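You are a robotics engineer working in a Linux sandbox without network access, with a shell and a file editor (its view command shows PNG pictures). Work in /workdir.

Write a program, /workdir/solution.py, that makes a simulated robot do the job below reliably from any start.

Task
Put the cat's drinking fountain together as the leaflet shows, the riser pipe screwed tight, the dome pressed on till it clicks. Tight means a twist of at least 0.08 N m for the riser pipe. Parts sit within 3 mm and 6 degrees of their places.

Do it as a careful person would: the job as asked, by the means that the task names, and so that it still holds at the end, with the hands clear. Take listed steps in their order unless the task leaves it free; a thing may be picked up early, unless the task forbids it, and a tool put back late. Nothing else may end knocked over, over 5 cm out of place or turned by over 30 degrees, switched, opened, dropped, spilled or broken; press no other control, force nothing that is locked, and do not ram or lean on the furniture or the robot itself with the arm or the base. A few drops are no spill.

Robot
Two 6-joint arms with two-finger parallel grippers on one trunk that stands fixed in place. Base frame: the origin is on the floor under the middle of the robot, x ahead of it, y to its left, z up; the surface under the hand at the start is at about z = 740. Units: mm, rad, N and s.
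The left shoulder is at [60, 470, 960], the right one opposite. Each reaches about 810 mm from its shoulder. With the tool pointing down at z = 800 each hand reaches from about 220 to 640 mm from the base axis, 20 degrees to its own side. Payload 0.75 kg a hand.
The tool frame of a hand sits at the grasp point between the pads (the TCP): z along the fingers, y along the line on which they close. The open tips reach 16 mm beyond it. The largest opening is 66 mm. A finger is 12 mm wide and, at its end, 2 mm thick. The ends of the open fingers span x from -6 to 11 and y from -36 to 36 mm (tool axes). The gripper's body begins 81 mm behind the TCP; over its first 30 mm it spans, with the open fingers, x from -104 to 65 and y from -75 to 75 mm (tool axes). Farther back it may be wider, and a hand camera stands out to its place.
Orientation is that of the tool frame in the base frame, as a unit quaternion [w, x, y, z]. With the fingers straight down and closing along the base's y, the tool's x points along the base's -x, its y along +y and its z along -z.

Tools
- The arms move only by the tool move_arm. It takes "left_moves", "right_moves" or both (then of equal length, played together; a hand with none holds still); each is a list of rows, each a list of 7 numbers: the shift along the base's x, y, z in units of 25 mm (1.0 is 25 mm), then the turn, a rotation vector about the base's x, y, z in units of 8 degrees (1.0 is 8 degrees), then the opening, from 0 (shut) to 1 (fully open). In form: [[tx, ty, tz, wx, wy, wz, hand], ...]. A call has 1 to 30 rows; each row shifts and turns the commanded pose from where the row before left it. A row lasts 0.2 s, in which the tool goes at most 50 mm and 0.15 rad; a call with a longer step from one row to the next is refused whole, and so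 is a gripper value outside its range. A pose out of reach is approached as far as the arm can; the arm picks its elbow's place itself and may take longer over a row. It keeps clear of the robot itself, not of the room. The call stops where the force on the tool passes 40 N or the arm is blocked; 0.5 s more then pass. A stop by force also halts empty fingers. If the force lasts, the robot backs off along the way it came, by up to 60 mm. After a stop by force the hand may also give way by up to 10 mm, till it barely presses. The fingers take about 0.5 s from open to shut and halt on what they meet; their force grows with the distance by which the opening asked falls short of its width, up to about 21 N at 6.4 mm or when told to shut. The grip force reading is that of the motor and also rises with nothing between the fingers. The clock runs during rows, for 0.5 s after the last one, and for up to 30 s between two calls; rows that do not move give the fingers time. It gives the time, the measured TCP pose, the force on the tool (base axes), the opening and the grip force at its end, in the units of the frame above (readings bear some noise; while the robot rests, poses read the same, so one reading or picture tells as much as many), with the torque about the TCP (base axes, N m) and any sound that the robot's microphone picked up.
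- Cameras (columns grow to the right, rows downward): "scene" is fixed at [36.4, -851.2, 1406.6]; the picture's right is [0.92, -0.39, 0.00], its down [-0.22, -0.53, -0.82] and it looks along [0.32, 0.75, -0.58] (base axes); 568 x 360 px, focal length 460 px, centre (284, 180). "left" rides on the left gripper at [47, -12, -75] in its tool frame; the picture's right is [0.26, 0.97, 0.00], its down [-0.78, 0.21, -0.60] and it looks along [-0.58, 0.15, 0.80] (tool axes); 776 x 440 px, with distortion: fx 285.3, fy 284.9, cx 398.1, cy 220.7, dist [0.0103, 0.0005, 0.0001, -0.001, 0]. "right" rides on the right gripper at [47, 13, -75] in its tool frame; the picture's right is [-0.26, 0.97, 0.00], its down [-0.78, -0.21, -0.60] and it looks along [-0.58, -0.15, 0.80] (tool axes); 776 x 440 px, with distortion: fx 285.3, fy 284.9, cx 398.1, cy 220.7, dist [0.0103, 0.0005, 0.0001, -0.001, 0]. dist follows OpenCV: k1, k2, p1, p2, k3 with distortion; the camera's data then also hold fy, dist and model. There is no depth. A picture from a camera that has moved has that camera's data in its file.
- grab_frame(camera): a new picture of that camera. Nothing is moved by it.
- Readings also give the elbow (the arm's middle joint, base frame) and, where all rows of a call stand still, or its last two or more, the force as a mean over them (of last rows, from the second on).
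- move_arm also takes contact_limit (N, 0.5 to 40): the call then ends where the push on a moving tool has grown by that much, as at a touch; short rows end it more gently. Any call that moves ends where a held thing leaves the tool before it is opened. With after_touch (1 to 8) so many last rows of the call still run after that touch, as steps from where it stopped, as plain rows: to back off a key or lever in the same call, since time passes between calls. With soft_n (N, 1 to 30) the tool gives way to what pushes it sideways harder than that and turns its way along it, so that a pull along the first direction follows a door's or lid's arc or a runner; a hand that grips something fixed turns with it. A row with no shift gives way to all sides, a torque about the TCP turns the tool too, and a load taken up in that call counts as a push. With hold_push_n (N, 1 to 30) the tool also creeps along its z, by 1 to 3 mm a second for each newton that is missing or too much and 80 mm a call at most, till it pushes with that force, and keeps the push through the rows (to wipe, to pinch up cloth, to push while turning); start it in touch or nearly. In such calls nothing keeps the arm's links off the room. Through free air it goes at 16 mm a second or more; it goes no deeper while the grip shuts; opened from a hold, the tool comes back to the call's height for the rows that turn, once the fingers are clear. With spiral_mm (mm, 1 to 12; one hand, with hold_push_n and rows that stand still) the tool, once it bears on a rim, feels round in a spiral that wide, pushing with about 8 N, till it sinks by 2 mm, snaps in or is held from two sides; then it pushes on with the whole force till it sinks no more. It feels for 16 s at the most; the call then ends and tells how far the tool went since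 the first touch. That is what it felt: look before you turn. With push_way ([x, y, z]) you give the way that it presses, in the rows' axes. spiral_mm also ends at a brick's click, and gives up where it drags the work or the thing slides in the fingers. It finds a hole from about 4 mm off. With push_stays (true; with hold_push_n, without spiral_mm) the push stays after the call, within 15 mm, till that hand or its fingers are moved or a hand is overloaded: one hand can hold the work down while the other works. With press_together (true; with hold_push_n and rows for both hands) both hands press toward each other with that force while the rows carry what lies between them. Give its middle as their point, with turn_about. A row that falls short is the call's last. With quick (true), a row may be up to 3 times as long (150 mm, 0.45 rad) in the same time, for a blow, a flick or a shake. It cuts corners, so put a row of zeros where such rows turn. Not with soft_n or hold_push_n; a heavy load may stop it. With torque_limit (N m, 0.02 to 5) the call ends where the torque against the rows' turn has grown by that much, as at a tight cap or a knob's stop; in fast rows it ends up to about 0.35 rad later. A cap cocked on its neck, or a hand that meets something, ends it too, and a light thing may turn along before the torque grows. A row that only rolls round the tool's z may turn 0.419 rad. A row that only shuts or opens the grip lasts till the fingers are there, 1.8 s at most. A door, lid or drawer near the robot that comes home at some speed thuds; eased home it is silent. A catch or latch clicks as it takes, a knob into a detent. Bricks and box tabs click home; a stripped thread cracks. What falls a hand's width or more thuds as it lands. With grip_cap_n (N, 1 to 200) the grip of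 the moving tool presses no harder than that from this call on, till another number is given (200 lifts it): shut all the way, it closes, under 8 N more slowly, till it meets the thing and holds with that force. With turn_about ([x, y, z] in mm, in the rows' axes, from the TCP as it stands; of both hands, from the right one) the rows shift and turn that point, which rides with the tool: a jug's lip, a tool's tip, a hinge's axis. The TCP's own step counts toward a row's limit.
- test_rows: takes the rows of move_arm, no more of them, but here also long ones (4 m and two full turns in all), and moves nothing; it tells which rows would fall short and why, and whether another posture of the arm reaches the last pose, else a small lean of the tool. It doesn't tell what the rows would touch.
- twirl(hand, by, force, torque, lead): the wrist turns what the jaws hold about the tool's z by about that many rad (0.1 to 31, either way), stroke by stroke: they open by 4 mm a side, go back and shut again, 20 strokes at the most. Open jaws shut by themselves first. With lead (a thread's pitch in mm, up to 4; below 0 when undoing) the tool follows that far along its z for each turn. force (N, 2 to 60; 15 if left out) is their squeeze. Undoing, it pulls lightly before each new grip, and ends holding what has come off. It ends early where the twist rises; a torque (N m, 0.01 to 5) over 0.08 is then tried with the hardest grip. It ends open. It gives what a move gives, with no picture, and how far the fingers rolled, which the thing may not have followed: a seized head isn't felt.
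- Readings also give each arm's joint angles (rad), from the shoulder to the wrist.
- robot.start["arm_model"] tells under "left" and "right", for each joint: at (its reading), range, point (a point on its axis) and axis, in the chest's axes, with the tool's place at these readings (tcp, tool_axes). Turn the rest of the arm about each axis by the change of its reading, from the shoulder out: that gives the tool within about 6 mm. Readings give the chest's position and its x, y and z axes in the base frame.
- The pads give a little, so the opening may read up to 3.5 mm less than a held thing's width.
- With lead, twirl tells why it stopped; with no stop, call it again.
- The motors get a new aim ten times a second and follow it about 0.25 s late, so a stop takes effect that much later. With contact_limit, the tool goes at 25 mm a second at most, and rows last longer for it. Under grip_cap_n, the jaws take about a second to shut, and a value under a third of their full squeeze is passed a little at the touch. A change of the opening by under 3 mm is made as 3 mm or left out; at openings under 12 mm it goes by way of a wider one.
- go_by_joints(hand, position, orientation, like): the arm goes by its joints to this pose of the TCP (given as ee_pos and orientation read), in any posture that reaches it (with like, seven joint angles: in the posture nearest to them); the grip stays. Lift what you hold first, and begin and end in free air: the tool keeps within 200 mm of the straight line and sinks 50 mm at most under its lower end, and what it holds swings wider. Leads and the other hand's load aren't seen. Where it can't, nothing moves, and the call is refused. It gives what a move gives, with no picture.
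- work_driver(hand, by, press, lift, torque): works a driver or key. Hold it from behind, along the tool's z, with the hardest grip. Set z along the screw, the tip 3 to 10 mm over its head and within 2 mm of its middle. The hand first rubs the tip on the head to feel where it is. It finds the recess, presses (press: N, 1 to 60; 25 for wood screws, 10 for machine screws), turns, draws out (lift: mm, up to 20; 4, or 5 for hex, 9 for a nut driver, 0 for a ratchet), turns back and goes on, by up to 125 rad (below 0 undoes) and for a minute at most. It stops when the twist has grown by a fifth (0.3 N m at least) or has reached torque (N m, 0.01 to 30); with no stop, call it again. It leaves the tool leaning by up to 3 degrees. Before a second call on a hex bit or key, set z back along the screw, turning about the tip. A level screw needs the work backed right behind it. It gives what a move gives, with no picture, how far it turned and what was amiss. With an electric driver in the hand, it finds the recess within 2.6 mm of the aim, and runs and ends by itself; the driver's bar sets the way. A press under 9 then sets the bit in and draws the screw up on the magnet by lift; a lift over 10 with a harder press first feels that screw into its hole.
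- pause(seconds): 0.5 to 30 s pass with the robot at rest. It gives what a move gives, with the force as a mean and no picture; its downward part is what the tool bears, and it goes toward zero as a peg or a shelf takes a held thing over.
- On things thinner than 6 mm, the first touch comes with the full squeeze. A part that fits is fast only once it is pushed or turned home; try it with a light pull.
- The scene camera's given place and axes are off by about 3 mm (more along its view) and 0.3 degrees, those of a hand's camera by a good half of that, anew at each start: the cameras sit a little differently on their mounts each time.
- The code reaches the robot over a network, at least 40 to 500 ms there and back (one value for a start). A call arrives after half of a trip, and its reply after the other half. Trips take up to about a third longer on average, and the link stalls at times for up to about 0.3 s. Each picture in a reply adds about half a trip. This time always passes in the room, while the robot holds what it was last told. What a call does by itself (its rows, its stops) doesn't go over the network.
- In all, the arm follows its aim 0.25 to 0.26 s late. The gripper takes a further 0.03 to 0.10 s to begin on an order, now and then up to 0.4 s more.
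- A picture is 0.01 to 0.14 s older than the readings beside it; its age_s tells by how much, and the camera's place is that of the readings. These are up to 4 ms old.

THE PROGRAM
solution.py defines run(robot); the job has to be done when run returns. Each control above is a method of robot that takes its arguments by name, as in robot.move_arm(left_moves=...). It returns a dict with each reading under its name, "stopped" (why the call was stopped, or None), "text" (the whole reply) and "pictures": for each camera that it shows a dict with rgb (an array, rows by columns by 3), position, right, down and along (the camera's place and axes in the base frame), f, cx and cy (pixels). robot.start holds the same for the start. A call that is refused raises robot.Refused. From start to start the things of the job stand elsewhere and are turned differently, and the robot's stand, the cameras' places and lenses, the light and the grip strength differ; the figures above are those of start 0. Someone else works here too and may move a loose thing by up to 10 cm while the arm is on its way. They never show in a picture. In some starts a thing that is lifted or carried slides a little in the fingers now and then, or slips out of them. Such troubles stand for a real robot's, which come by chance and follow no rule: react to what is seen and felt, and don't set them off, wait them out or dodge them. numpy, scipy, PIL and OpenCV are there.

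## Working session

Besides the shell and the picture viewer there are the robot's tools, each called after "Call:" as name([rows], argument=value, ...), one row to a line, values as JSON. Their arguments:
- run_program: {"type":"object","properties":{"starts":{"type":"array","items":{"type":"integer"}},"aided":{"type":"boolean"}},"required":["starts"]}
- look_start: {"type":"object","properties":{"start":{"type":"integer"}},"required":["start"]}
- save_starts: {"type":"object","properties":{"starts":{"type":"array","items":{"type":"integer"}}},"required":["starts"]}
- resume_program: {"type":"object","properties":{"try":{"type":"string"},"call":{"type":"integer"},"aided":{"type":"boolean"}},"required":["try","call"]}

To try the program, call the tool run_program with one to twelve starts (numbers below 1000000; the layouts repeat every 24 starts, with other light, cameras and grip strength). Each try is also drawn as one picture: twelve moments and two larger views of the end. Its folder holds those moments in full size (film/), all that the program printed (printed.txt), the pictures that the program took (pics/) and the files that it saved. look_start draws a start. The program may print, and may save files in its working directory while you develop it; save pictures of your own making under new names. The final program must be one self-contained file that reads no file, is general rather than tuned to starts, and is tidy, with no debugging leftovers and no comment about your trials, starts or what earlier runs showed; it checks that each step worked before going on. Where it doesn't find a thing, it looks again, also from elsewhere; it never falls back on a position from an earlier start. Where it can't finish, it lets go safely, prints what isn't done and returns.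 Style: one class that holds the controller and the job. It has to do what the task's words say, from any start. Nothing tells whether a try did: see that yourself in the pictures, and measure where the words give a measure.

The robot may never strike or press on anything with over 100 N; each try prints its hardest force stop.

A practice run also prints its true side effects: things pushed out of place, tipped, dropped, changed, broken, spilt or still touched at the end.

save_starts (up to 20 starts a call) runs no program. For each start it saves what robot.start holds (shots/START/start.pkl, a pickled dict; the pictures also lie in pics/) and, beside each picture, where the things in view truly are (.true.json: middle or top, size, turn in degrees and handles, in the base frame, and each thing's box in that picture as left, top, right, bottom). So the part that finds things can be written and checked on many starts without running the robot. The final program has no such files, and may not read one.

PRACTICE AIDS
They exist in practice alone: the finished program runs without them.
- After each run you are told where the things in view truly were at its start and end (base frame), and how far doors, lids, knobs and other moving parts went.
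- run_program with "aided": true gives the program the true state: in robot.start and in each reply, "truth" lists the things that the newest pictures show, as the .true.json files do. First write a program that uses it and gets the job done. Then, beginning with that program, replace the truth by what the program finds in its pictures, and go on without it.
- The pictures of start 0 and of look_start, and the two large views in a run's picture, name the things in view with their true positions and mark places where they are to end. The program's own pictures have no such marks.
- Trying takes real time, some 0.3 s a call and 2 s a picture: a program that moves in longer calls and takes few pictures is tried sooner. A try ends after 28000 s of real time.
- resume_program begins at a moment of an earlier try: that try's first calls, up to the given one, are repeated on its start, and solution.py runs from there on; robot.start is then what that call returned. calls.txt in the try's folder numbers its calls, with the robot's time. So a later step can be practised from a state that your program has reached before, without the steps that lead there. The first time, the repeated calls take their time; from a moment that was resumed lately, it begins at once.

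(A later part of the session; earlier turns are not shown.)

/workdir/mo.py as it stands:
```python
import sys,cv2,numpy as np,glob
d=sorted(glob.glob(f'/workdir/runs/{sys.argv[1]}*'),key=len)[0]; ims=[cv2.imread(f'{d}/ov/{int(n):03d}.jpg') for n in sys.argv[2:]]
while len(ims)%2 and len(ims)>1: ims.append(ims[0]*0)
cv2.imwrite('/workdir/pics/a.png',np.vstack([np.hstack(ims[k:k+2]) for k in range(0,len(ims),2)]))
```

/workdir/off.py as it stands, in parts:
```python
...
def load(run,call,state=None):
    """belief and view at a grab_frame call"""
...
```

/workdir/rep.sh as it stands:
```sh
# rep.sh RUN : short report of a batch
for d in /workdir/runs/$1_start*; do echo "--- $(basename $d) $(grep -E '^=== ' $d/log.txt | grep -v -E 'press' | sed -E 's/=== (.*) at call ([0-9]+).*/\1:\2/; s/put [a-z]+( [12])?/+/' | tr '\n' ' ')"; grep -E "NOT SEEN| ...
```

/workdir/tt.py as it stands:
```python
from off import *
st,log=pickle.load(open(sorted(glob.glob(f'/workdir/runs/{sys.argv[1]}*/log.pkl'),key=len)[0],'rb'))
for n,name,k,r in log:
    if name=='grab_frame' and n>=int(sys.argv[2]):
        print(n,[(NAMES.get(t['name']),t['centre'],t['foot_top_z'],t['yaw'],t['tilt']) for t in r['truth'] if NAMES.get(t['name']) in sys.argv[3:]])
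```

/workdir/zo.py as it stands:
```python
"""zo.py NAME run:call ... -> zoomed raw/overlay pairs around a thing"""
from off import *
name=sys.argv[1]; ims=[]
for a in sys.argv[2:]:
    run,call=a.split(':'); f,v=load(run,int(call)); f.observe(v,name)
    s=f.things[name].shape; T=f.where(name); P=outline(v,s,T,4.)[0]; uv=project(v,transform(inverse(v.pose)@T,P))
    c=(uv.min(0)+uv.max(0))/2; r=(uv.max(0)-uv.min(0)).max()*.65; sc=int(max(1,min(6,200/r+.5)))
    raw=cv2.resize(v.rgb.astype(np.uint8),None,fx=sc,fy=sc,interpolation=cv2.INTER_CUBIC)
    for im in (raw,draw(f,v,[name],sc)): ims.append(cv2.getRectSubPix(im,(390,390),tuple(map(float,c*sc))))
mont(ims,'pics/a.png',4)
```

```bash
cd /workdir; bash rep.sh 033; awk '/=== pipe/,/=== end/' runs/033_start10/log.txt | cut -c1-170 | head -90
```

```text
--- 033_start10 basin:18 pump:31 +:45 foam 1:59 +:70 foam 2:84 +:94 pipe:108 +:121 end:224 
   [164] NOT SEEN pipe
   [168] NOT SEEN pipe
   [170] NOT SEEN pipe
   [174] NOT SEEN pipe
I can't find the pipe
Not done: pipe, deck, filter 1, filter 2, dish, spacer, saucer, dome
--- 033_start12 basin:18 pump:30 +:43 foam 1:57 +:67 foam 2:82 +:91 pipe:106 +:118 deck:178 +:190 filter 1:214 +:227 filter 2:241 +:250 dish:264 +:278 spacer:302 +:311 saucer:333 +:342 dome:360 +:371 end:396 
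   [216] NOT SEEN filter 1
The fountain is put together.
--- 033_start13 basin:18 pump:47 +:59 foam 1:73 +:82 foam 2:96 +:105 pipe:120 +:132 deck:222 +:236 filter 1:258 +:280 filter 2:295 +:305 dish:319 +:332 spacer:356 +:365 saucer:387 +:397 dome:415 +:426 end:448 
   [266] move_arm stopped in row 6 (left hand): the held thing left the tool; the commanded pose is now the measured one ['stopped in row 6 (left hand): the held thing le
the filter 1 slipped out of the fingers
The fountain is put together.
--- 033_start15 basin:18 pump:32 +:46 foam 1:60 +:69 foam 2:91 +:102 pipe:117 +:130 +:193 deck:253 +:267 filter 1:293 +:304 filter 2:342 +:351 dish:365 +:377 spacer:401 +:411 saucer:431 +:441 dome:459 +:470 end:498 
   [180] NOT SEEN pipe
The fountain is put together.
--- 033_start16 basin:18 pump:32 +:43 foam 1:57 +:66 foam 2:88 +:97 pipe:112 +:124 deck:210 +:222 filter 1:244 +:253 filter 2:267 +:279 dish:317 +:329 spacer:351 +:360 saucer:378 +:387 dome:407 +:416 end:440 
The fountain is put together.
--- 033_start17 basin:18 pump:30 +:42 foam 1:56 +:67 foam 2:81 +:90 pipe:104 +:117 deck:199 +:213 filter 1:235 +:244 filter 2:259 +:270 dish:300 +:314 spacer:336 +:345 saucer:379 +:389 dome:407 +:418 end:442 
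The fountain is put together.
--- 033_start18 basin:18 pump:32 +:44 foam 1:58 +:67 foam 2:81 +:90 pipe:105 +:117 deck:195 +:207 filter 1:235 +:244 filter 2:259 +:269 dish:283 +:295 spacer:321 +:330 saucer:348 +:358 dome:376 +:387 end:412 
The fountain is put together.
--- 033_start19 basin:18 pump:42 +:54 foam 1:68 +:77 foam 2:91 +:100 pipe:115 +:127 deck:194 +:206 filter 1:234 +:243 filter 2:257 +:269 dish:291 +:303 spacer:327 +:336 saucer:354 +:363 dome:383 +:392 end:417 
The fountain is put together.
--- 033_start21 basin:18 pump:43 +:55 foam 1:69 +:79 foam 2:93 +:102 pipe:117 +:131 deck:207 +:221 filter 1:243 +:254 filter 2:268 +:277 dish:291 +:303 spacer:329 +:339 saucer:357 +:368 dome:386 +:395 end:419 
The fountain is put together.
--- 033_start25 basin:44 pump:56 +:68 foam 1:82 +:92 foam 2:106 +:116 pipe:130 +:142 deck:235 +:249 filter 1:271 +:294 filter 2:308 +:317 dish:331 +:343 spacer:367 +:389 +:418 saucer:436 +:445 dome:463 +:472 end:497 
   [275] NOT SEEN filter 1
   [281] NOT SEEN filter 1
The fountain is put together.
--- 033_start6 basin:18 pump:33 +:45 foam 1:59 +:69 foam 2:83 +:92 pipe:106 +:119 deck:201 +:213 filter 1:239 +:250 filter 2:264 +:273 dish:287 +:299 spacer:321 +:330 saucer:348 +:357 dome:375 +:384 end:412 
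The fountain is put together.
--- 033_start9 basin:21 pump:35 +:47 foam 1:61 +:70 foam 2:85 +:95 pipe:109 +:121 deck:205 +:217 filter 1:239 +:248 filter 2:263 +:273 dish:287 +:301 spacer:323 +:333 saucer:355 +:364 dome:382 +:392 end:415 
The fountain is put together.
=== pipe at call 108, t 217.2
   plan pipe right cost 14 lean 0.0 seat [ 0.   0.  32.4] 2.62 room 44.0 55.0
   [109] left at [288.6 399.4 991. ] miss [-1.3 -1.   1.1 -0.2 -0.9 -0.4] gap 66.0 F [4.8, -2.5, 1.5] t 223.0 
   [110] right at [310.5  -8.5 901.6] miss [ 0.9 -0.8 -1.4  0.5  0.1 -0.4] gap 66.0 F [0.9, 1.3, 1.1] t 227.3 
   [111] right saw basin:168/0.86 deck:186/0.82 filter 1:85/0.92 filter 2:72/0.82 foam 1:21/0.95 foam 2:23/1.00 pump:63/0.98 S 12 cam [ 0.2 -0.3  1.2 -0.1  0.   0.1]
   plan pipe right cost 14 lean 0.0 seat [ 0.   0.  32.4] 2.62 room 43.9 55.1
   [112] right at [ 417.  -392.8  865.4] miss [-3.8 -0.9 -3.5 -0.2  0.5  0.1] gap 66.0 F [1.0, 1.2, 1.7] t 233.4 
   [113] right saw dish:430/0.81 saucer:41/1.00 pipe:59/0.86 dome:46/0.85 spacer:68/0.94 S 14 cam [ 1.   0.1 -0.7 -0.1  0.1 -0. ]
   [114] right at [ 418.2 -391.6  837.8] miss [-2.9 -1.7 -2.2 -0.   0.4 -0.5] gap 32.0 F [1.0, 0.3, 2.7] t 235.7 
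   [115] right saw dish:198/0.86 saucer:42/1.00 pipe:78/0.79 dome:28/0.75 spacer:49/1.00 S 1 cam [ 0.   0.   0.1 -0.  -0.   0. ]
   [116] right at [ 422.4 -389.7  826.7] miss [ 1.6  0.1  0.2 -0.1 -0.5 -0.1] gap 32.0 F [0.0, 0.5, 1.7] t 237.8 
   [117] right at [ 421.6 -389.5  826.3] miss [ 0.8  0.4 -0.1 -0.  -0.3 -0.2] gap 32.0 F [1.8, 1.0, -1.2] t 239.4 
   [118] right grip 0 gap 14.5 24.8
   [119] right at [ 419.9 -389.8  852.4] miss [-0.8 -0.3  0.9 -0.1 -0.1  0.1] gap 14.8 F [0.4, -0.2, -3.9] t 242.6 
   [120] right at [ 418.6 -390.1  883.3] miss [-1.4 -0.2  0.8 -0.   0.   0. ] gap 14.8 F [0.8, -0.4, -3.8] t 244.5 
   [121] right saw dish:62/0.98 saucer:86/0.99 pipe:60/0.97 dome:49/0.90 S 2 cam [ 0.2 -0.   0.1 -0.1 -0.  -0. ]
      truth foam 1 [322.0, 25.0, 761.0] [746.0, 776.0] -97.0 0 err [-8.1  1.2  1. ] 0.4
      truth foam 2 [312.0, -42.0, 761.0] [746.0, 776.0] 83.0 0 err [-5.8  0.1 -0.1] 1.0
      truth pipe [421.0, -396.0, 848.0] [800.0, 896.0] -90.0 1 err [-2.2  5.4  0.9] 82.3
=== put pipe at call 121, t 244.5
   [122] right at [309.  -10.3 891.1] miss [-1.5 -1.6 -0.2  0.1  0.3  0.2] gap 14.8 F [0.5, 1.5, 3.3] t 250.1 
   [123] right saw basin:129/0.90 filter 1:72/0.96 filter 2:47/0.87 pipe:60/0.88 foam 2:24/1.00 pump:29/0.97 S 6 cam [-0.  -0.2  1.2 -0.   0.  -0. ]
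   [124] right at [309.  -12.1 874.4] miss [-1.8 -3.3 -1.7 -0.4  0.2  0.3] gap 14.8 F [-0.3, -3.1, 1.4] t 252.6 
   [125] right saw basin:126/0.86 filter 1:75/0.96 filter 2:46/0.85 pipe:59/0.88 foam 2:26/1.00 pump:16/0.81 S 1 cam [-0.   0.   0.1 -0.   0.   0. ]
      pipe off seat [-1.9 -4.3 12.5 -0.5  0.2  0.2]
   [126] right at [309.1 -10.8 874.8] miss [-1.7 -2.  -1.5 -0.2  0.2  0. ] gap 14.8 F [-4.4, -7.3, 0.1] t 254.6 
   [127] right saw basin:128/0.87 filter 1:74/0.96 filter 2:46/0.87 pipe:60/0.90 foam 2:27/1.00 pump:18/0.89 S 1 cam [ 0.   0.   0.2 -0.  -0.  -0. ]
      pipe off seat [-1.9 -2.3 12.9 -0.2  0.2 -0.1]
   [128] right at [310.   -9.5 875.3] miss [-0.7 -0.7 -0.9 -0.   0.1 -0.1] gap 14.8 F [-4.9, -8.7, -0.5] t 256.6 
   [129] right saw basin:128/0.88 filter 1:74/0.96 filter 2:46/0.85 pipe:60/0.90 foam 2:27/1.00 pump:19/0.95 S 0 cam [ 0.   0.1  0.1 -0.  -0.   0. ]
      pipe off seat [-0.8 -1.1 13.2 -0.1  0.1 -0.1]
   [130] right at [310.6  -9.  869.6] miss [-0.2 -0.2  6.4  0.3 -0.1 -0.2] gap 14.8 F [-0.5, -0.3, 11.0] t 259.5 
   [131] right saw basin:122/0.89 filter 1:75/0.96 filter 2:46/0.85 pipe:58/0.83 foam 2:27/1.00 pump:21/0.90 S 7 cam [-0.1  0.1  0.1 -0.   0.   0. ]
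      pipe off seat [ 0.5  0.1  7.4 -0.4 -0.3 -0.2]
   [132] right at [310.1  -9.1 869.8] miss [-0.4 -0.2 -0.9 -0.1  0.1 -0. ] gap 14.5 F [0.6, 1.5, -1.2] t 261.7 
   [133] right at [309.4 -10.4 869.9] miss [-1.1 -0.9 -1.4 -0.3  0.  -0.1] gap 14.5 F [5.4, 9.9, -1.1] t 263.2 
   [134] right saw basin:126/0.85 filter 1:73/0.95 filter 2:46/0.87 pipe:61/0.82 foam 2:27/1.00 pump:20/1.00 S 3 cam [ 0.  -0.1  0.1 -0.  -0.  -0. ]
      pipe off seat [-1.  -1.8  7.4 -0.6  0.1 -0.1]
   [135] right at [308.4 -10.5 870. ] miss [-2.  -0.9 -1.4 -0.2  0.3  0.4] gap 14.5 F [3.3, 7.5, -1.1] t 265.4 
   [136] right saw basin:127/0.85 filter 1:75/0.95 filter 2:50/0.84 pipe:61/0.82 foam 2:28/0.96 pump:20/0.90 S 1 cam [ 0.1  0.1  0.  -0.  -0.  -0. ]
      pipe off seat [-2.3 -1.5  7.5 -0.4  0.4  0.4]
   [137] right at [309.7  -8.9 870.9] miss [-0.6  0.8 -0.6  0.2  0.2  0.3] gap 14.5 F [1.1, 2.2, -2.6] t 267.6 
   [138] right saw basin:137/0.80 filter 1:75/0.95 filter 2:49/0.84 pipe:61/0.80 foam 2:28/0.96 pump:22/1.00 S 1 cam [ 0.1  0.   0.1 -0.  -0.  -0. ]
      pipe off seat [-0.8  1.1  8.3  0.1  0.1  0.3]
   [139] right at [310.4  -8.2 869.7] miss [ 0.2  1.6  6.1  0.6 -0.2  0.2] gap 14.5 F [0.7, 2.5, 9.6] t 270.2 
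   [140] right saw basin:133/0.83 filter 1:74/0.96 filter 2:48/0.83 pipe:59/0.81 foam 2:39/0.97 pump:24/0.88 S 3 cam [-0.1  0.   0.  -0.   0.   0. ]
      pipe off seat [ 0.   2.1  7.1 -0.1 -0.   0.3]
   [141] right at [309.5  -8.8 869.9] miss [-0.7 -0.8 -0.8 -0.3  0.2  0. ] gap 14.5 F [-1.5, -0.1, -2.7] t 272.2 
   [142] right at [309.8 -10.3 869.7] miss [-0.5 -0.2 -1.9 -0.2  0.   0.2] gap 14.5 F [4.4, 10.2, -1.4] t 273.7 
   [143] right saw basin:138/0.80 filter 1:74/0.96 filter 2:46/0.85 pipe:61/0.87 foam 2:28/0.96 pump:21/0.95 S 2 cam [ 0.  0. -0. -0. -0.  0.]
      pipe off seat [-0.7 -1.   7.3 -0.5  0.2  0.2]
   [144] right at [311.3  -8.3 869.4] miss [ 1.1  1.8  5.9  0.6 -0.3  0. ] gap 14.5 F [1.9, 3.4, 8.6] t 276.2 
   [145] right saw basin:133/0.83 filter 1:72/0.96 pipe:59/0.80 foam 2:28/0.96 pump:27/0.81 S 5 cam [ 0.   0.   0.1  0.  -0.   0. ]
      pipe off seat [ 1.3  2.1  6.9 -0.4  0.1  0.2]
   [146] right at [310.4  -9.6 869.7] miss [-0.9 -1.3 -0.7 -0.4  0.2 -0.1] gap 14.5 F [-1.3, -2.8, -2.6] t 278.3 
   [147] right at [309.6 -11.1 870. ] miss [-0.2 -0.3 -1.4 -0.3  0.   0.1] gap 14.5 F [5.1, 9.4, -0.9] t 279.8 
   [148] right saw basin:138/0.81 filter 1:71/0.93 pipe:62/0.76 foam 2:28/0.96 pump:22/0.95 S 3 cam [ 0.   0.1 -0.   0.  -0.  -0. ]
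      pipe off seat [-0.5 -1.4  7.6 -0.8  0.2  0.2]
   [149] right at [310.7  -9.7 869.4] miss [ 0.9  1.2  6.   0.5 -0.3 -0. ] gap 14.5 F [3.1, 5.7, 6.4] t 282.3 
   [150] right saw basin:127/0.86 filter 1:71/0.94 foam 2:27/0.96 pump:27/0.74 S 1 cam [-0.1  0.   0.1  0.   0.   0. ]
   [150] right saw pipe:66/0.83 S 8 cam [ 0.  0. -0.  0. -0. -0.]
      pipe off seat [-1.7 -2.9  7.4 -2.8  1.7  1. ]
   [151] right at [310.3 -10.  869.5] miss [-0.5 -0.4 -0.8 -0.1  0.1 -0. ] gap 14.5 F [1.2, 1.9, -2.2] t 284.6 
   [152] right at [309.7 -11.7 869.2] miss [-0.3 -0.9 -1.6 -0.1  0.2  0. ] gap 14.5 F [4.7, 8.8, -1.6] t 286.4 
   [153] right saw basin:126/0.82 filter 1:66/0.95 pipe:68/0.76 foam 2:26/0.88 pump:24/0.92 S 2 cam [ 0.2  0.1  0.   0.  -0.  -0. ]
      pipe off seat [-0.5 -1.6  7.3 -0.4  0.3  0.1]
   [154] right at [309.7 -12.3 871.4] miss [-0.2 -1.3  0.2 -0.1  0.2 -0.1] gap 14.5 F [3.8, 6.0, -2.1] t 288.5 
   [155] right saw basin:124/0.82 filter 1:65/0.91 pipe:68/0.71 foam 2:25/0.92 pump:24/0.92 S 2 cam [ 0.1  0.   0.1  0.  -0.   0. ]
      pipe off seat [-0.5 -1.5  8.7 -0.4  0.3  0.2]
   [156] right at [309.5 -12.8 870. ] miss [-0.4 -1.7 -1.3 -0.3  0.3  0.1] gap 14.5 F [2.0, 4.3, -1.8] t 290.5 
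   [157] right saw basin:124/0.81 filter 1:65/0.92 pipe:68/0.76 foam 2:26/0.88 pump:24/0.92 S 1 cam [ 0.  0.  0.  0. -0. -0.]
      pipe off seat [-1.  -2.3  7.7 -0.5  0.4  0.1]
   [158] right at [309.6 -12.4 870.5] miss [-0.2 -1.3 -0.9 -0.4  0.4 -0.1] gap 14.5 F [3.0, 1.8, -1.4] t 292.6 
   [159] right saw basin:125/0.78 filter 1:66/0.92 pipe:68/0.74 foam 2:26/0.88 pump:24/0.96 S 1 cam [ 0.1 -0.  -0.   0.  -0.  -0. ]
      pipe off seat [-0.9 -1.9  8.  -0.5  0.4 -0. ]
   [160] right at [310.9  -8.4 868.9] miss [ 1.1  2.6  5.4  0.6 -0.2  0. ] gap 14.8 F [1.5, 3.0, 9.0] t 295.0 
   [161] right saw basin:104/0.79 filter 1:64/0.89 pipe:63/0.86 foam 2:23/0.96 S 10 cam [-0.1  0.1  0.1  0.   0.   0. ]
      pipe off seat [ 2.2  3.3  6.2 -0.4 -0.5 -1.1]
   [162] right grip 26 gap 25.5 0.0
   [163] right at [313.3  -4.6 868.6] miss [ 0.6  0.5  0.9  0.1  1.2 -0.2] gap 25.5 F [-2.7, -4.8, 0.8] t 303.0 
   [164] right saw basin:156/0.76 foam 1:34/1.00 pump:19/0.89 S 5 cam [ 0.1 -0.7  0.5 -0.1  0.1 -0. ]
   [164] NOT SEEN pipe
   [165] right grip 23 gap 22.5 0.1
   [166] right at [311.7  -3.7 916.1] miss [-1.8  0.5  1.5 -0.3  0.6  0.3] gap 22.5 F [0.1, -0.2, -3.2] t 307.3 
   [167] right at [310.5  -3.2 942. ] miss [-1.2  0.6  1.  -0.   0.4  0.1] gap 65.8 F [0.1, 1.3, -2.7] t 308.8 
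   [168] right saw basin:160/0.91 foam 1:23/1.00 pump:16/0.75 S 1 cam [ 0.1 -0.   0.1  0.  -0.1 -0. ]
   [168] NOT SEEN pipe
   [169] right at [310.   -3.  983.7] miss [-0.4 -0.1  1.4 -0.2  0.3  0.3] gap 65.8 F [-5.4, -11.0, -3.0] t 311.2 
   [170] right saw basin:140/0.86 saucer:32/1.00 foam 1:20/1.00 S 13 cam [ 0.2 -0.1 -0.5  0.3  0.1 -0.1]
   [170] NOT SEEN pipe
```

View /workdir/pics/a.png

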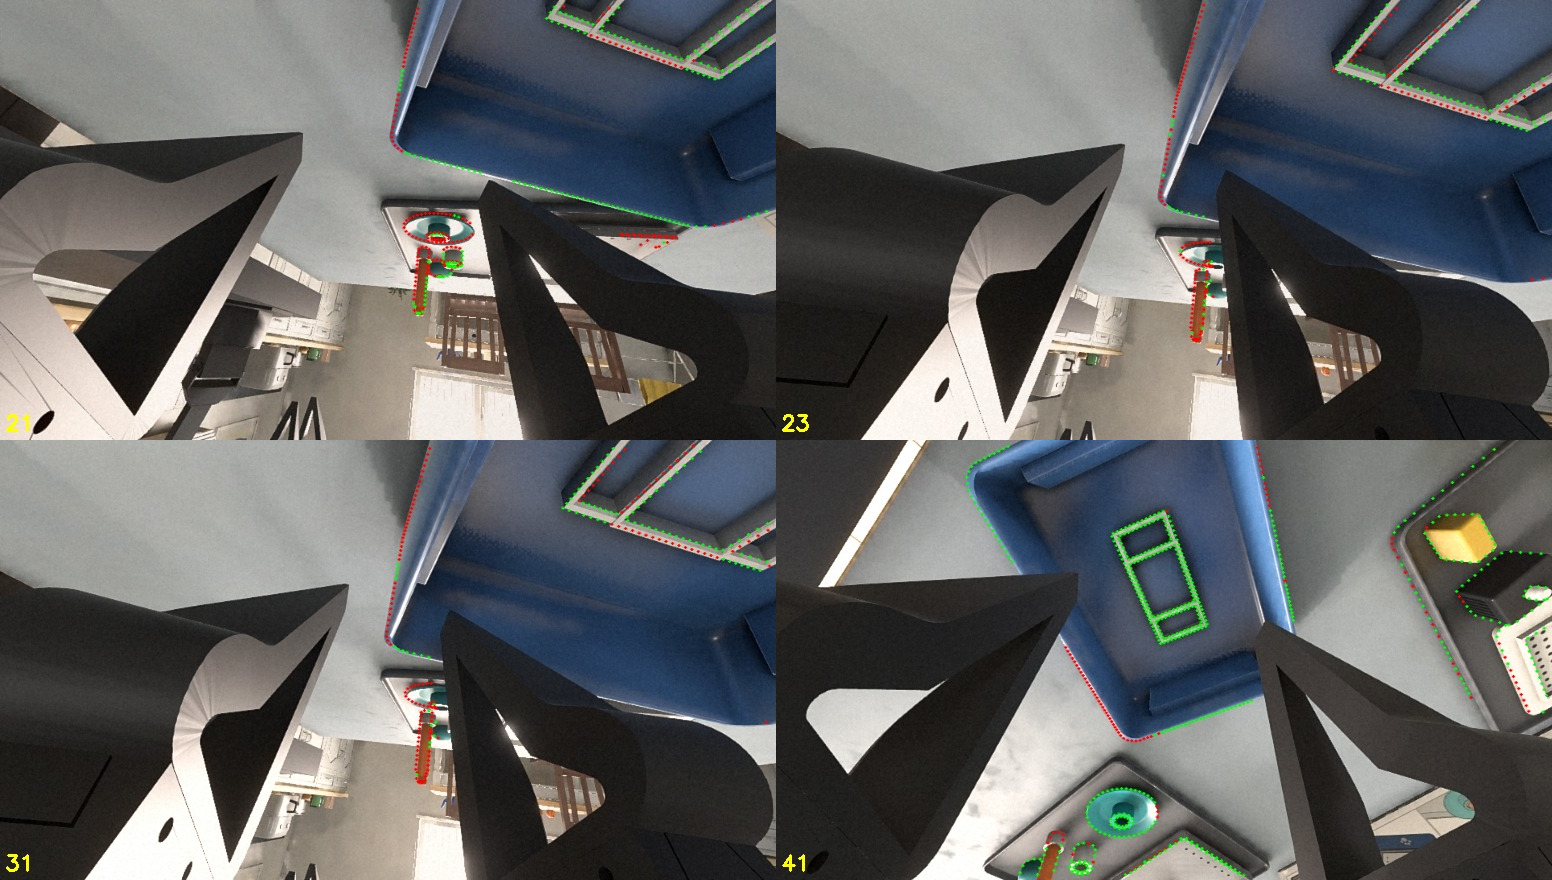

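```bash
cd /workdir && python tt.py 033_start10 123 pipe pump basin | head -16 | cut -c1-260; python zo.py pipe 033_start10:129 033_start10:131 033_start10:140 033_start10:161; for d in runs/033_start*; do echo "$(basename $d): $(awk '/=== put pipe/,/twist/' $d/log.txt | grep 'pipe off seat' | sed -E 's/.*\[ *//; s/\]//' | awk '{printf "(%s,%s,%s) ",$1,$2,$3}' | cut -c1-250)"; done
```

```text
123 [('basin', [317.0, -9.0, 771.0], [740.0, 802.0], 83.0, 0), ('pump', [318.0, -9.0, 766.0], [746.0, 787.0], -97.0, 0), ('pipe', [316.0, -13.0, 857.0], [809.0, 905.0], -28.0, 2)]
125 [('basin', [317.0, -9.0, 771.0], [740.0, 802.0], 83.0, 0), ('pump', [318.0, -9.0, 766.0], [746.0, 787.0], -97.0, 0), ('pipe', [316.0, -14.0, 839.0], [792.0, 887.0], -28.0, 1)]
127 [('basin', [317.0, -9.0, 771.0], [740.0, 802.0], 83.0, 0), ('pump', [318.0, -9.0, 766.0], [746.0, 787.0], -97.0, 0), ('pipe', [316.0, -13.0, 840.0], [792.0, 888.0], -29.0, 1)]
129 [('basin', [317.0, -9.0, 771.0], [740.0, 802.0], 83.0, 0), ('pump', [318.0, -9.0, 766.0], [746.0, 787.0], -97.0, 0), ('pipe', [317.0, -11.0, 840.0], [792.0, 888.0], -29.0, 1)]
131 [('basin', [317.0, -9.0, 771.0], [740.0, 802.0], 83.0, 0), ('pump', [318.0, -9.0, 766.0], [746.0, 787.0], -97.0, 0), ('pipe', [317.0, -11.0, 835.0], [787.0, 882.0], -30.0, 2)]
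134 [('basin', [317.0, -9.0, 771.0], [740.0, 802.0], 83.0, 0), ('pump', [318.0, -9.0, 766.0], [746.0, 787.0], -97.0, 0), ('pipe', [316.0, -13.0, 835.0], [787.0, 883.0], -30.0, 2)]
136 [('basin', [317.0, -9.0, 771.0], [740.0, 802.0], 83.0, 0), ('pump', [318.0, -9.0, 766.0], [746.0, 787.0], -97.0, 0), ('pipe', [315.0, -13.0, 835.0], [787.0, 883.0], -29.0, 2)]
138 [('basin', [317.0, -9.0, 771.0], [740.0, 802.0], 83.0, 0), ('pump', [318.0, -9.0, 766.0], [746.0, 787.0], -97.0, 0), ('pipe', [316.0, -11.0, 836.0], [788.0, 884.0], -30.0, 2)]
140 [('basin', [317.0, -9.0, 771.0], [740.0, 802.0], 83.0, 0), ('pump', [318.0, -9.0, 766.0], [746.0, 787.0], -97.0, 0), ('pipe', [316.0, -10.0, 835.0], [787.0, 883.0], -30.0, 2)]
143 [('basin', [317.0, -9.0, 771.0], [740.0, 802.0], 83.0, 0), ('pump', [318.0, -9.0, 766.0], [746.0, 787.0], -97.0, 0), ('pipe', [316.0, -13.0, 835.0], [787.0, 883.0], -30.0, 2)]
145 [('basin', [317.0, -9.0, 771.0], [740.0, 802.0], 83.0, 0), ('pump', [318.0, -9.0, 766.0], [746.0, 787.0], -97.0, 0), ('pipe', [317.0, -11.0, 835.0], [787.0, 883.0], -31.0, 4)]
148 [('basin', [317.0, -9.0, 771.0], [740.0, 802.0], 83.0, 0), ('pump', [318.0, -9.0, 766.0], [746.0, 787.0], -97.0, 0), ('pipe', [316.0, -14.0, 835.0], [787.0, 883.0], -32.0, 4)]
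150 [('basin', [317.0, -9.0, 771.0], [740.0, 802.0], 83.0, 0), ('pump', [318.0, -9.0, 766.0], [746.0, 787.0], -97.0, 0), ('pipe', [316.0, -13.0, 835.0], [787.0, 883.0], -33.0, 5)]
153 [('basin', [317.0, -9.0, 771.0], [740.0, 802.0], 83.0, 0), ('pump', [318.0, -9.0, 766.0], [746.0, 787.0], -97.0, 0), ('pipe', [316.0, -13.0, 835.0], [787.0, 883.0], -33.0, 2)]
155 [('basin', [317.0, -9.0, 771.0], [740.0, 802.0], 83.0, 0), ('pump', [318.0, -9.0, 766.0], [746.0, 787.0], -97.0, 0), ('pipe', [316.0, -13.0, 837.0], [789.0, 885.0], -34.0, 2)]
157 [('basin', [317.0, -9.0, 771.0], [740.0, 802.0], 83.0, 0), ('pump', [318.0, -9.0, 766.0], [746.0, 787.0], -97.0, 0), ('pipe', [316.0, -14.0, 836.0], [788.0, 884.0], -34.0, 2)]
033_start10: (-1.9,-4.3,12.5) (-1.9,-2.3,12.9) (-0.8,-1.1,13.2) (0.5,0.1,7.4) (-1.,-1.8,7.4) (-2.3,-1.5,7.5) (-0.8,1.1,8.3) (0.,2.1,7.1) (-0.7,-1.,7.3) (1.3,2.1,6.9) (-0.5,-1.4,7.6) (-1.7,-2.9,7.4) (-0.5,-1.6,7.3) (-0.5,-1.5,8.7) (-1.,-2.3,7.7) (-0.9,-1.9,8.) (2.
033_start12: (1.1,-0.4,14.3) (0.7,0.1,2.5) 
033_start13: (0.7,-0.4,14.3) (0.2,-0.3,3.1) 
033_start15: (0.5,-1.3,16.1) (-0.2,-0.3,2.9) (-1.3,1.1,14.3) (-1.5,-1.2,14.) (-0.1,-0.4,12.6) (0.9,1.3,8.8) (-0.4,0.8,8.5) (0.4,1.6,8.1) (-0.1,-0.2,8.8) (0.2,1.,6.7) (-1.,-0.2,7.1) (-0.3,0.6,4.) 
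033_start16: (-1.,-2.,12.6) (-0.2,0.1,15.4) (-0.5,-0.,2.9) 
033_start17: (-0.6,0.8,14.2) (0.5,2.1,6.) 
033_start18: (1.7,0.4,14.3) (1.7,0.4,13.9) (1.4,-0.1,13.8) (0.3,0.1,2.5) 
033_start19: (1.3,0.3,15.6) (0.2,0.,3.1) 
033_start21: (-0.6,0.9,15.) (0.,-0.5,2.9) 
033_start25: (1.2,-0.1,14.4) (0.3,-0.,2.1) 
033_start6: (1.2,1.1,15.4) (1.4,0.4,13.7) (0.5,0.3,3.2) 
033_start9: (-1.4,-1.4,14.3) (-1.6,-2.1,13.5) (-1.3,-1.4,12.7) (-1.7,-1.4,13.3) (0.,-0.5,3.7) 
```

View /workdir/pics/a.png

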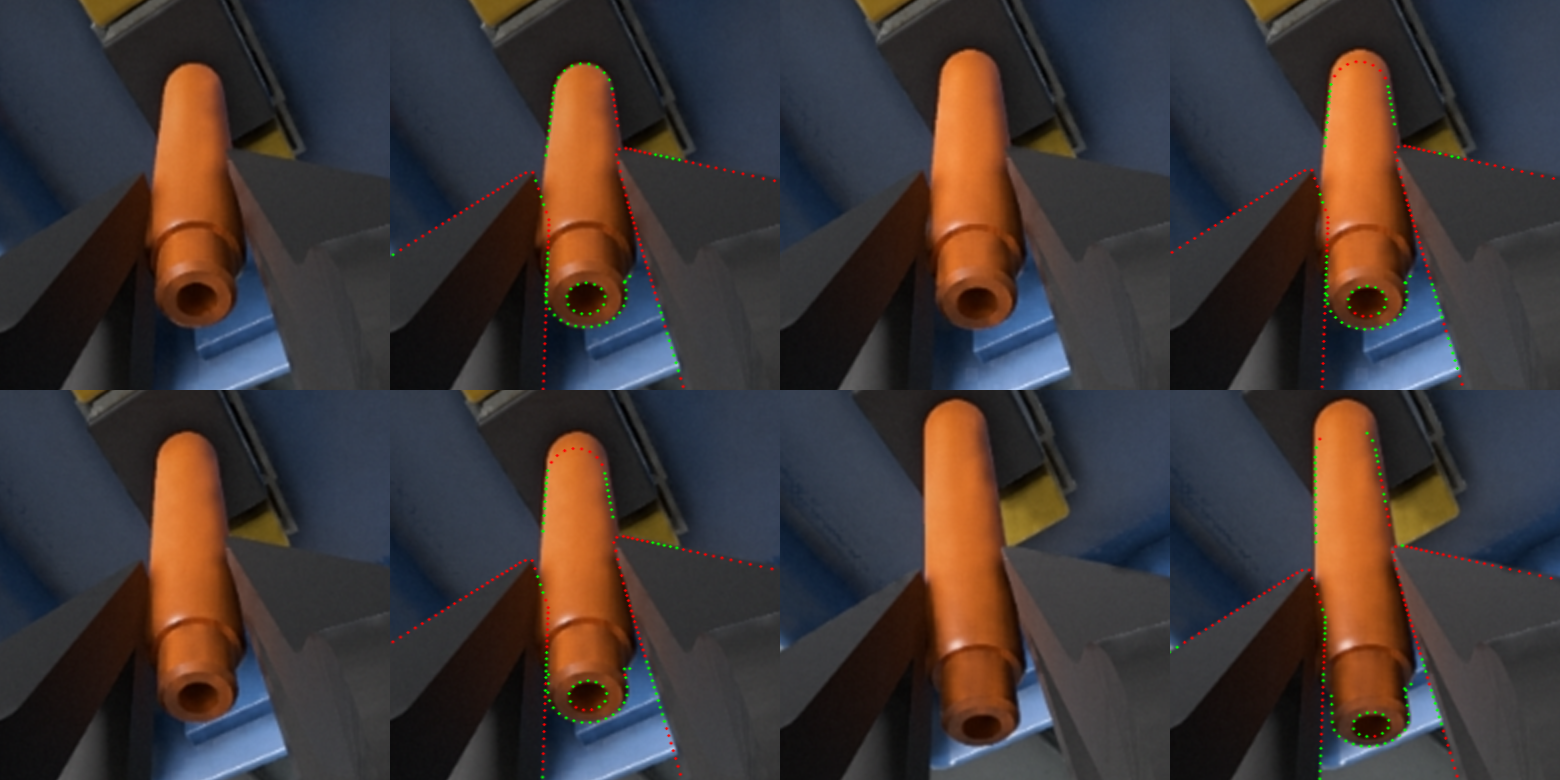

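```bash
cd /workdir && awk '/\[17[0-9]\]|\[18[0-9]\]|\[19[0-3]\]/' runs/033_start15/log.txt | cut -c1-150 | head -40; python tt.py 033_start15 150 pipe pump | head -8 | cut -c1-200;  awk '/=== spacer/,/=== saucer/' runs/033_start25/log.txt | grep -v "right at" | cut -c1-150 | head -60; python tt.py 033_start25 367 spacer | head -24
```

```text
      [171] twist 0.0 0.043
   [172] right grip 0 gap 15.0 16.0
      [173] twist 1.15 0.089
      [174] twist 2.3 0.061
      [175] twist 3.45 0.06
      [176] twist 4.6 0.08
   [177] right grip 26 gap 25.8 0.4
   [179] right at [337.4   0.4 858.9] miss [-0.9  0.6 -4.3 -0.3  0.6  0.3] gap 25.8 F [-2.5, -1.5, 0.5] t 347.2 
   [180] right saw basin:149/0.80 foam 1:29/1.00 S 4 cam [-0.6 -0.1  0.5 -0.  -0.  -0. ]
   [180] NOT SEEN pipe
   [181] right grip 23 gap 22.8 0.1
   [182] right at [339.3   1.7 904.2] miss [ 1.4  0.7  0.2 -0.  -0.1 -0. ] gap 22.8 F [0.2, 0.0, -4.0] t 351.0 
   [183] right at [340.6   2.3 930.3] miss [ 1.2  0.6  1.   0.2 -0.3 -0. ] gap 66.0 F [0.4, 0.3, -3.9] t 352.4 
   [184] right saw basin:159/0.75 saucer:59/0.88 foam 1:20/1.00 S 2 cam [-0.2  0.1 -0.1  0.1 -0.  -0. ]
   [184] right saw pipe:61/0.95 S 6 cam [ 0. -0. -0. -0.  0.  0.]
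   [185] right at [318.9  -0.8 911.2] miss [ 4.  -0.1  2.1  0.4 -0.6  0.1] gap 66.0 F [0.5, 1.3, 3.5] t 359.4 
   [186] right saw basin:166/0.96 filter 2:69/0.94 pipe:54/0.96 foam 1:18/0.94 foam 2:24/0.83 pump:24/0.71 S 8 cam [-0.1  0.5  0.  -0.1  0.1  0.1]
   [187] right at [315.6  -1.  877.9] miss [ 1.4 -0.4  0.3 -0.2 -0.3 -0. ] gap 32.0 F [-0.4, -1.1, 1.6] t 361.7 
   [188] right saw basin:157/0.94 pipe:75/0.97 foam 1:20/0.95 foam 2:28/0.86 pump:23/0.78 S 3 cam [ 0.   0.1  0.1 -0.  -0.  -0. ]
   [189] right at [313.6  -1.3 863.3] miss [-0.3 -0.8 -0.6 -0.4  0.1 -0.2] gap 32.0 F [-1.7, -2.0, 2.0] t 363.9 
   [190] right grip 0 gap 14.6 32.8
   [191] right at [313.2  -2.7 885.4] miss [-0.5 -1.5 -2.7 -0.3  0.1  0.2] gap 14.6 F [-1.1, 0.3, -4.2] t 366.8 
   [192] right at [312.9  -4.5 912.4] miss [-0.4 -1.8 -3.  -0.2  0.   0.2] gap 14.6 F [0.6, -0.7, -4.3] t 368.6 
   [193] right saw basin:121/0.91 dish:66/0.74 pipe:55/1.00 foam 2:24/0.88 S 2 cam [ 0.1 -0.  -0.   0.1  0.   0.1]
156 [('pump', [332.0, -2.0, 766.0], [746.0, 787.0], 0.0, 0), ('pipe', [332.0, -2.0, 828.0], [781.0, 876.0], 36.0, 0)]
168 [('pump', [332.0, -1.0, 766.0], [746.0, 787.0], 0.0, 0), ('pipe', [332.0, -1.0, 827.0], [780.0, 875.0], 133.0, 0)]
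180 [('pump', [330.0, -1.0, 771.0], [746.0, 796.0], 1.0, 14), ('pipe', [316.0, -1.0, 829.0], [780.0, 878.0], -127.0, 14)]
184 [('pump', [330.0, -1.0, 771.0], [746.0, 796.0], 1.0, 14), ('pipe', [316.0, -1.0, 829.0], [780.0, 878.0], -127.0, 14)]
186 [('pump', [330.0, -1.0, 771.0], [746.0, 796.0], 1.0, 14), ('pipe', [316.0, -1.0, 829.0], [780.0, 878.0], -127.0, 14)]
188 [('pump', [330.0, -1.0, 771.0], [746.0, 796.0], 1.0, 14), ('pipe', [316.0, -1.0, 829.0], [780.0, 878.0], -127.0, 14)]
193 [('pump', [329.0, -5.0, 820.0], [795.0, 845.0], 1.0, 14), ('pipe', [315.0, -5.0, 878.0], [829.0, 927.0], -126.0, 14)]
195 [('pump', [331.0, 1.0, 798.0], [777.0, 819.0], 4.0, 1), ('pipe', [330.0, 1.0, 857.0], [810.0, 905.0], -123.0, 1)]
=== spacer at call 367, t 716.2
   [369] left at [300.9 270.1 999.3] miss [ 0.9  0.1 -0.7 -0.1  0.   0.2] gap 66.0 F [-3.9, 4.1, -1.8] t 724.0 
   [370] left saw dish:56/0.82 S 1 cam [-0.1 -0.1  0.2 -0.   0.  -0. ]
   [371] left at [ 371.2  269.8 1000.1] miss [ 1.2 -0.2  0.1  0.2  0.1 -0.2] gap 0.0 F [-5.1, 2.9, -1.2] t 726.4 
   [372] left saw dish:161/0.81 S 3 cam [ 0.2 -0.2 -0.   0.  -0.   0.1]
   [373] left at [489.6 270.2 990.4] miss [-0.4  0.1  0.5  0.1  0.1 -0.2] gap 0.0 F [-7.7, 3.0, -2.3] t 729.2 
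   [374] left saw dish:29/0.90 S 0 cam [-0.1 -0.1  0.1 -0.   0.   0. ]
   [375] left at [380.2  90.1 981.5] miss [ 0.2  0.   1.6 -0.4 -0.4  0.2] gap 65.8 F [-7.4, 8.7, -3.0] t 732.6 
   [376] left saw dish:306/0.78 S 2 cam [ 0.   0.3  0.2  0.  -0.  -0. ]
   [377] left at [290.8 399.4 991.6] miss [ 0.9 -0.3  1.8 -0.2 -0.5  0.1] gap 65.8 F [4.8, -2.1, 1.6] t 736.6 
   [379] right saw dish:50/1.00 saucer:65/1.00 S 1 cam [ 0.1 -0.1 -0.1 -0.  -0.1 -0.1]
   [379] right saw spacer:30/0.97 S 0 cam [-0. -0. -0.  0. -0. -0.]
   plan spacer right cost 15 lean 0.0 seat [ 0.  0. 26.] -2.62 room 48.0 7.0
   plan spacer right cost 15 lean 0.0 seat [ 0.  0. 26.] -2.62 room 48.0 7.0
   [381] right saw saucer:87/0.85 spacer:137/0.93 S 9 cam [-1.2 -0.9  0.4 -0.1  0.1 -0.1]
   [383] right saw spacer:173/0.88 S 1 cam [-0.  -0.   0.3 -0.   0.  -0. ]
   [386] right grip 0 gap 25.6 13.7
   [389] right saw saucer:51/0.96 spacer:136/0.75 S 4 cam [ 0.  -0.2  0.1 -0.  -0.  -0. ]
      truth filter 2 [407.0, -6.0, 794.0] [787.0, 802.0] -174.0 0 err [-2.   1.9  1.5] 0.2
      truth dish [352.0, -10.0, 809.0] [796.0, 822.0] 5.0 0 err [-2.6  1.6  0.8] 0.5
      truth spacer [350.0, -324.0, 809.0] [798.0, 820.0] 93.0 0 err [-1.8  0.7 -0.9] 71.3
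=== put spacer at call 389, t 757.0
   [391] right saw dish:320/0.81 S 2 cam [ 0.1  0.4  0.2  0.  -0.   0. ]
   [391] right saw spacer:136/0.70 S 1 cam [ 0.  0.  0.  0. -0.  0.]
   [393] right saw dish:353/0.82 spacer:136/0.74 S 1 cam [ 0.   0.  -0.1 -0.   0.  -0. ]
      spacer off seat [-0.4 -1.5 52.1 -0.5 -0.   0. ]
   [395] right saw dish:340/0.83 spacer:136/0.75 S 1 cam [-0.   0.  -0.1 -0.   0.  -0. ]
      spacer off seat [-0.5  0.4 56.4 -0.2  0.   0.2]
   [397] right saw dish:351/0.82 spacer:126/0.79 S 0 cam [-0.  0.  0. -0.  0. -0.]
      spacer off seat [-1.1 -0.8 43.2 -0.5  0.4 -0. ]
    tuck spacer 40 0
   [399] right saw dish:320/0.73 spacer:126/0.75 S 0 cam [ 0.1  0.1  0.  -0.  -0.  -0. ]
   [404] right saw spacer:122/0.71 S 4 cam [-0. -0. -0. -0.  0. -0.]
      spacer off seat [ 0.   0.7 34.6  1.2 -0.1  0. ]
   [406] right grip 34 gap 34.2 0.1
   [409] right saw dish:413/0.78 pipe:35/0.97 spacer:46/0.93 S 7 cam [0.1 0.2 0.  0.  0.  0. ]
      spacer off seat [ 0.4  0.2 -3.4 -1.5  0.6 -0.1]
   plan spacer right cost 34 lean 0.0 seat [ 0.  0. 26.] -2.62 room 3.4 7.0
   plan spacer right cost 34 lean 0.0 seat [ 0.  0. 26.] -2.62 room 3.4 7.0
   [411] right saw dish:399/0.80 pipe:38/0.95 spacer:50/0.90 S 1 cam [ 0.1 -0.  -0.  -0.   0.   0. ]
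   [413] right saw dish:321/0.84 pipe:54/0.87 spacer:65/0.91 S 3 cam [-0.2 -0.   0.  -0.   0.   0. ]
   [415] right grip 0 gap 25.2 13.5
   [418] right saw dish:349/0.84 S 2 cam [ 0.   0.2  0.   0.  -0.  -0. ]
   [418] right saw spacer:143/0.66 S 2 cam [ 0. -0. -0. -0.  0. -0.]
      truth filter 2 [407.0, -6.0, 794.0] [787.0, 802.0] -174.0 0 err [-2.3  0.9  1.5] 0.1
      truth dish [352.0, -11.0, 809.0] [796.0, 822.0] 5.0 0 err [-2.9  1.5  0.8] 0.4
      truth spacer [352.0, -10.0, 888.0] [877.0, 899.0] 138.0 0 err [-2.7  1.3 -0.8] 77.3
=== put spacer at call 418, t 823.2
   [420] right saw dish:336/0.82 S 1 cam [-0.  -0.1  0.1 -0.   0.  -0. ]
   [420] right saw spacer:143/0.70 S 1 cam [-0.  0.  0.  0.  0.  0.]
   [422] right saw dish:350/0.82 S 0 cam [ 0.   0.1  0.   0.  -0.  -0. ]
   [422] right saw spacer:141/0.70 S 0 cam [-0.  0. -0. -0. -0.  0.]
      spacer off seat [-1.   1.1 57.2  0.2  0.1 -0. ]
   [424] right saw dish:353/0.85 spacer:130/0.75 S 1 cam [ 0.  0.  0.  0. -0. -0.]
      spacer off seat [-1.   0.7 43.3  0.2  0.4 -0.1]
    tuck spacer 40 0
   [426] right saw dish:322/0.83 spacer:134/0.70 S 2 cam [-0.2 -0.1 -0.1 -0.   0.  -0. ]
   [431] right saw dish:338/0.86 spacer:127/0.77 S 1 cam [ 0.   0.1  0.   0.  -0.   0. ]
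      spacer off seat [ 0.   1.3 32.9  0.4  0.1 -0.2]
   [433] right grip 34 gap 34.2 0.0
367 [('spacer', [353.0, -323.0, 751.0], [740.0, 762.0], 94.0, 0)]
370 [('spacer', [353.0, -323.0, 751.0], [740.0, 762.0], 94.0, 0)]
372 [('spacer', [353.0, -323.0, 751.0], [740.0, 762.0], 94.0, 0)]
374 [('spacer', [353.0, -323.0, 751.0], [740.0, 762.0], 94.0, 0)]
376 [('spacer', [353.0, -323.0, 751.0], [740.0, 762.0], 94.0, 0)]
379 [('spacer', [353.0, -323.0, 751.0], [740.0, 762.0], 94.0, 0)]
381 [('spacer', [353.0, -323.0, 751.0], [740.0, 762.0], 94.0, 0)]
383 [('spacer', [353.0, -323.0, 751.0], [740.0, 762.0], 94.0, 0)]
389 [('spacer', [350.0, -324.0, 809.0], [798.0, 820.0], 93.0, 0)]
391 [('spacer', [352.0, -12.0, 904.0], [893.0, 916.0], 144.0, 1)]
393 [('spacer', [351.0, -13.0, 887.0], [875.0, 898.0], 144.0, 1)]
395 [('spacer', [351.0, -11.0, 891.0], [879.0, 902.0], 144.0, 1)]
397 [('spacer', [350.0, -12.0, 878.0], [867.0, 889.0], 144.0, 1)]
399 [('spacer', [350.0, -16.0, 881.0], [868.0, 895.0], 144.0, 8)]
404 [('spacer', [351.0, -11.0, 870.0], [858.0, 881.0], 139.0, 3)]
409 [('spacer', [352.0, -11.0, 833.0], [822.0, 844.0], 138.0, 0)]
411 [('spacer', [352.0, -11.0, 833.0], [822.0, 844.0], 138.0, 0)]
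413 [('spacer', [352.0, -11.0, 833.0], [822.0, 844.0], 138.0, 0)]
418 [('spacer', [352.0, -10.0, 888.0], [877.0, 899.0], 138.0, 0)]
420 [('spacer', [351.0, -13.0, 903.0], [892.0, 914.0], 138.0, 1)]
422 [('spacer', [350.0, -11.0, 892.0], [880.0, 903.0], 138.0, 2)]
424 [('spacer', [350.0, -11.0, 878.0], [866.0, 889.0], 138.0, 1)]
426 [('spacer', [350.0, -15.0, 884.0], [870.0, 897.0], 138.0, 8)]
431 [('spacer', [351.0, -11.0, 868.0], [856.0, 879.0], 138.0, 2)]Exception ignored on flushing sys.stdout:
BrokenPipeError: [Errno 32] Broken pipe
```

```bash
cd /workdir && awk '/\[15[3-9]\]|\[16[0-9]\]|\[17[0-9]\]/' runs/033_start15/log.txt | cut -c1-150; python - <<'E'
import pickle,numpy as np
st,log=pickle.load(open('runs/033_start15/log.pkl','rb'))
for n,name,k,r in log:
    if 165<=n<=179 and name=='move_arm':
        m=np.array(k['right_moves']); print(n,len(m),r['right_ee_pos'],r['right_contact_force'],r['right_wrist_torque'],r['right_finger_gap'],(m[:,:3].sum(0)*25).round(1),(np.abs(np.cumsum(m[:,:3],0)).max(0)*25).round(1),r['right_joint angles'][-3:],[l for l in r['text'].split('\n') if 'heard' in l])
E
python mo.py 033_start15 156 168 180 184
```

```text
   [153] right grip 26 gap 25.8 0.0
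   [155] right at [340.   -2.3 865.5] miss [ 1.3 -1.6  0.7 -0.1  0.2  0.1] gap 25.8 F [-5.5, -9.3, -0.7] t 290.1 
   [156] right saw basin:149/0.64 saucer:17/1.00 pipe:87/0.93 foam 1:28/0.96 pump:23/0.78 S 10 cam [-0.6 -0.3 -0.1 -0.   0.1 -0.1]
      [159] twist 0.0 0.057
   [160] right grip 0 gap 15.0 15.7
      [161] twist 1.15 0.08
      [162] twist 2.3 0.05
      [163] twist 3.45 0.1
      [164] twist 4.6 0.08
   [165] right grip 26 gap 25.8 0.1
   [167] right at [338.2  -0.1 863.6] miss [ 0.1  0.6 -0.6  0.2 -0.   0.1] gap 25.8 F [2.8, 6.0, 0.5] t 318.7 
   [168] right saw basin:148/0.78 pipe:78/0.91 foam 1:28/1.00 pump:21/0.81 S 9 cam [-0.9 -0.3  0.6 -0.   0.  -0. ]
      [171] twist 0.0 0.043
   [172] right grip 0 gap 15.0 16.0
      [173] twist 1.15 0.089
      [174] twist 2.3 0.061
      [175] twist 3.45 0.06
      [176] twist 4.6 0.08
   [177] right grip 26 gap 25.8 0.4
   [179] right at [337.4   0.4 858.9] miss [-0.9  0.6 -4.3 -0.3  0.6  0.3] gap 25.8 F [-2.5, -1.5, 0.5] t 347.2 
165 1 [335.9, -8.2, 866.1] [-0.4, -0.3, -0.9] [-0.04, 0.04, 0.07] 25.8 [0. 0. 0.] [0. 0. 0.] [0.003, 1.389, 2.197] []
166 30 [336.6, -8.6, 865.1] [3.5, 7.6, -1.3] [-0.08, -0.05, -0.1] 25.8 [-2.4 -2.   1.8] [2.4 2.  3.4] [0.0, 1.382, -1.52] []
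167 12 [335.5, -9.6, 863.4] [2.8, 6.0, 0.5] [-0.07, -0.01, -0.06] 25.8 [-0.1 -0.6 -0.7] [0.1 0.6 0.7] [0.002, 1.379, -2.801] []
169 4 [336.6, -8.3, 867.2] [-6.2, -10.0, -0.5] [0.1, 0.03, 0.03] 25.8 [ 1.5  2.2 -3.3] [1.5 2.5 3.5] [0.002, 1.393, -2.798] []
170 5 [336.2, -8.6, 864.8] [3.0, 5.2, 0.9] [-0.05, 0.06, 0.05] 25.8 [-1.6 -2.6 -0.4] [1.6 2.6 3.3] [0.002, 1.384, -2.604] []
171 5 [335.0, -10.8, 861.0] [5.0, 7.6, 0.7] [0.0, 0.06, 0.05] 25.8 [-0.1 -0.4 -0.8] [0.3 0.9 0.8] [0.002, 1.377, -2.407] []
172 1 [334.8, -11.4, 861.0] [1.4, 1.2, 0.1] [-0.01, -0.11, 0.07] 15.0 [0. 0. 0.] [0. 0. 0.] [0.0, 1.382, -2.4] []
173 12 [335.7, -9.2, 863.5] [-3.7, -3.4, -2.3] [-0.08, 0.15, 0.09] 15.0 [2.  3.5 4.9] [2.  3.5 4.9] [0.002, 1.382, -1.248] []
174 12 [335.6, -10.1, 863.8] [3.5, 4.4, 0.2] [-0.13, 0.14, 0.06] 15.0 [-2.  -3.  -2.8] [2.  3.  2.8] [-0.003, 1.389, -0.099] []
175 12 [335.0, -9.6, 866.3] [0.0, -0.1, 0.3] [-0.1, 0.12, 0.06] 15.0 [ 0.4 -0.1  1.1] [0.7 0.1 2. ] [0.0, 1.398, 1.051] []
176 12 [337.0, -8.6, 869.5] [4.2, 6.7, 6.4] [-0.18, 0.08, 0.08] 15.0 [ 0.3 -0.3 -0.2] [0.3 0.4 3.5] [0.0, 1.398, 2.194] []
177 1 [337.0, -8.7, 869.0] [1.5, 2.7, 1.1] [0.07, 0.0, 0.04] 25.8 [0. 0. 0.] [0. 0. 0.] [0.0, 1.396, 2.196] []
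178 30 [335.7, -10.3, 859.2] [-2.6, -4.6, -0.5] [0.02, -0.04, -0.04] 25.8 [-2.1  0.5 -8.1] [2.1 1.1 8.1] [-0.002, 1.396, -1.515] []
179 12 [334.5, -9.1, 858.8] [-2.5, -1.5, 0.5] [0.02, -0.08, -0.06] 25.8 [-0.4 -0.3 -1.7] [0.4 0.3 1.7] [0.007, 1.391, -2.805] []
```

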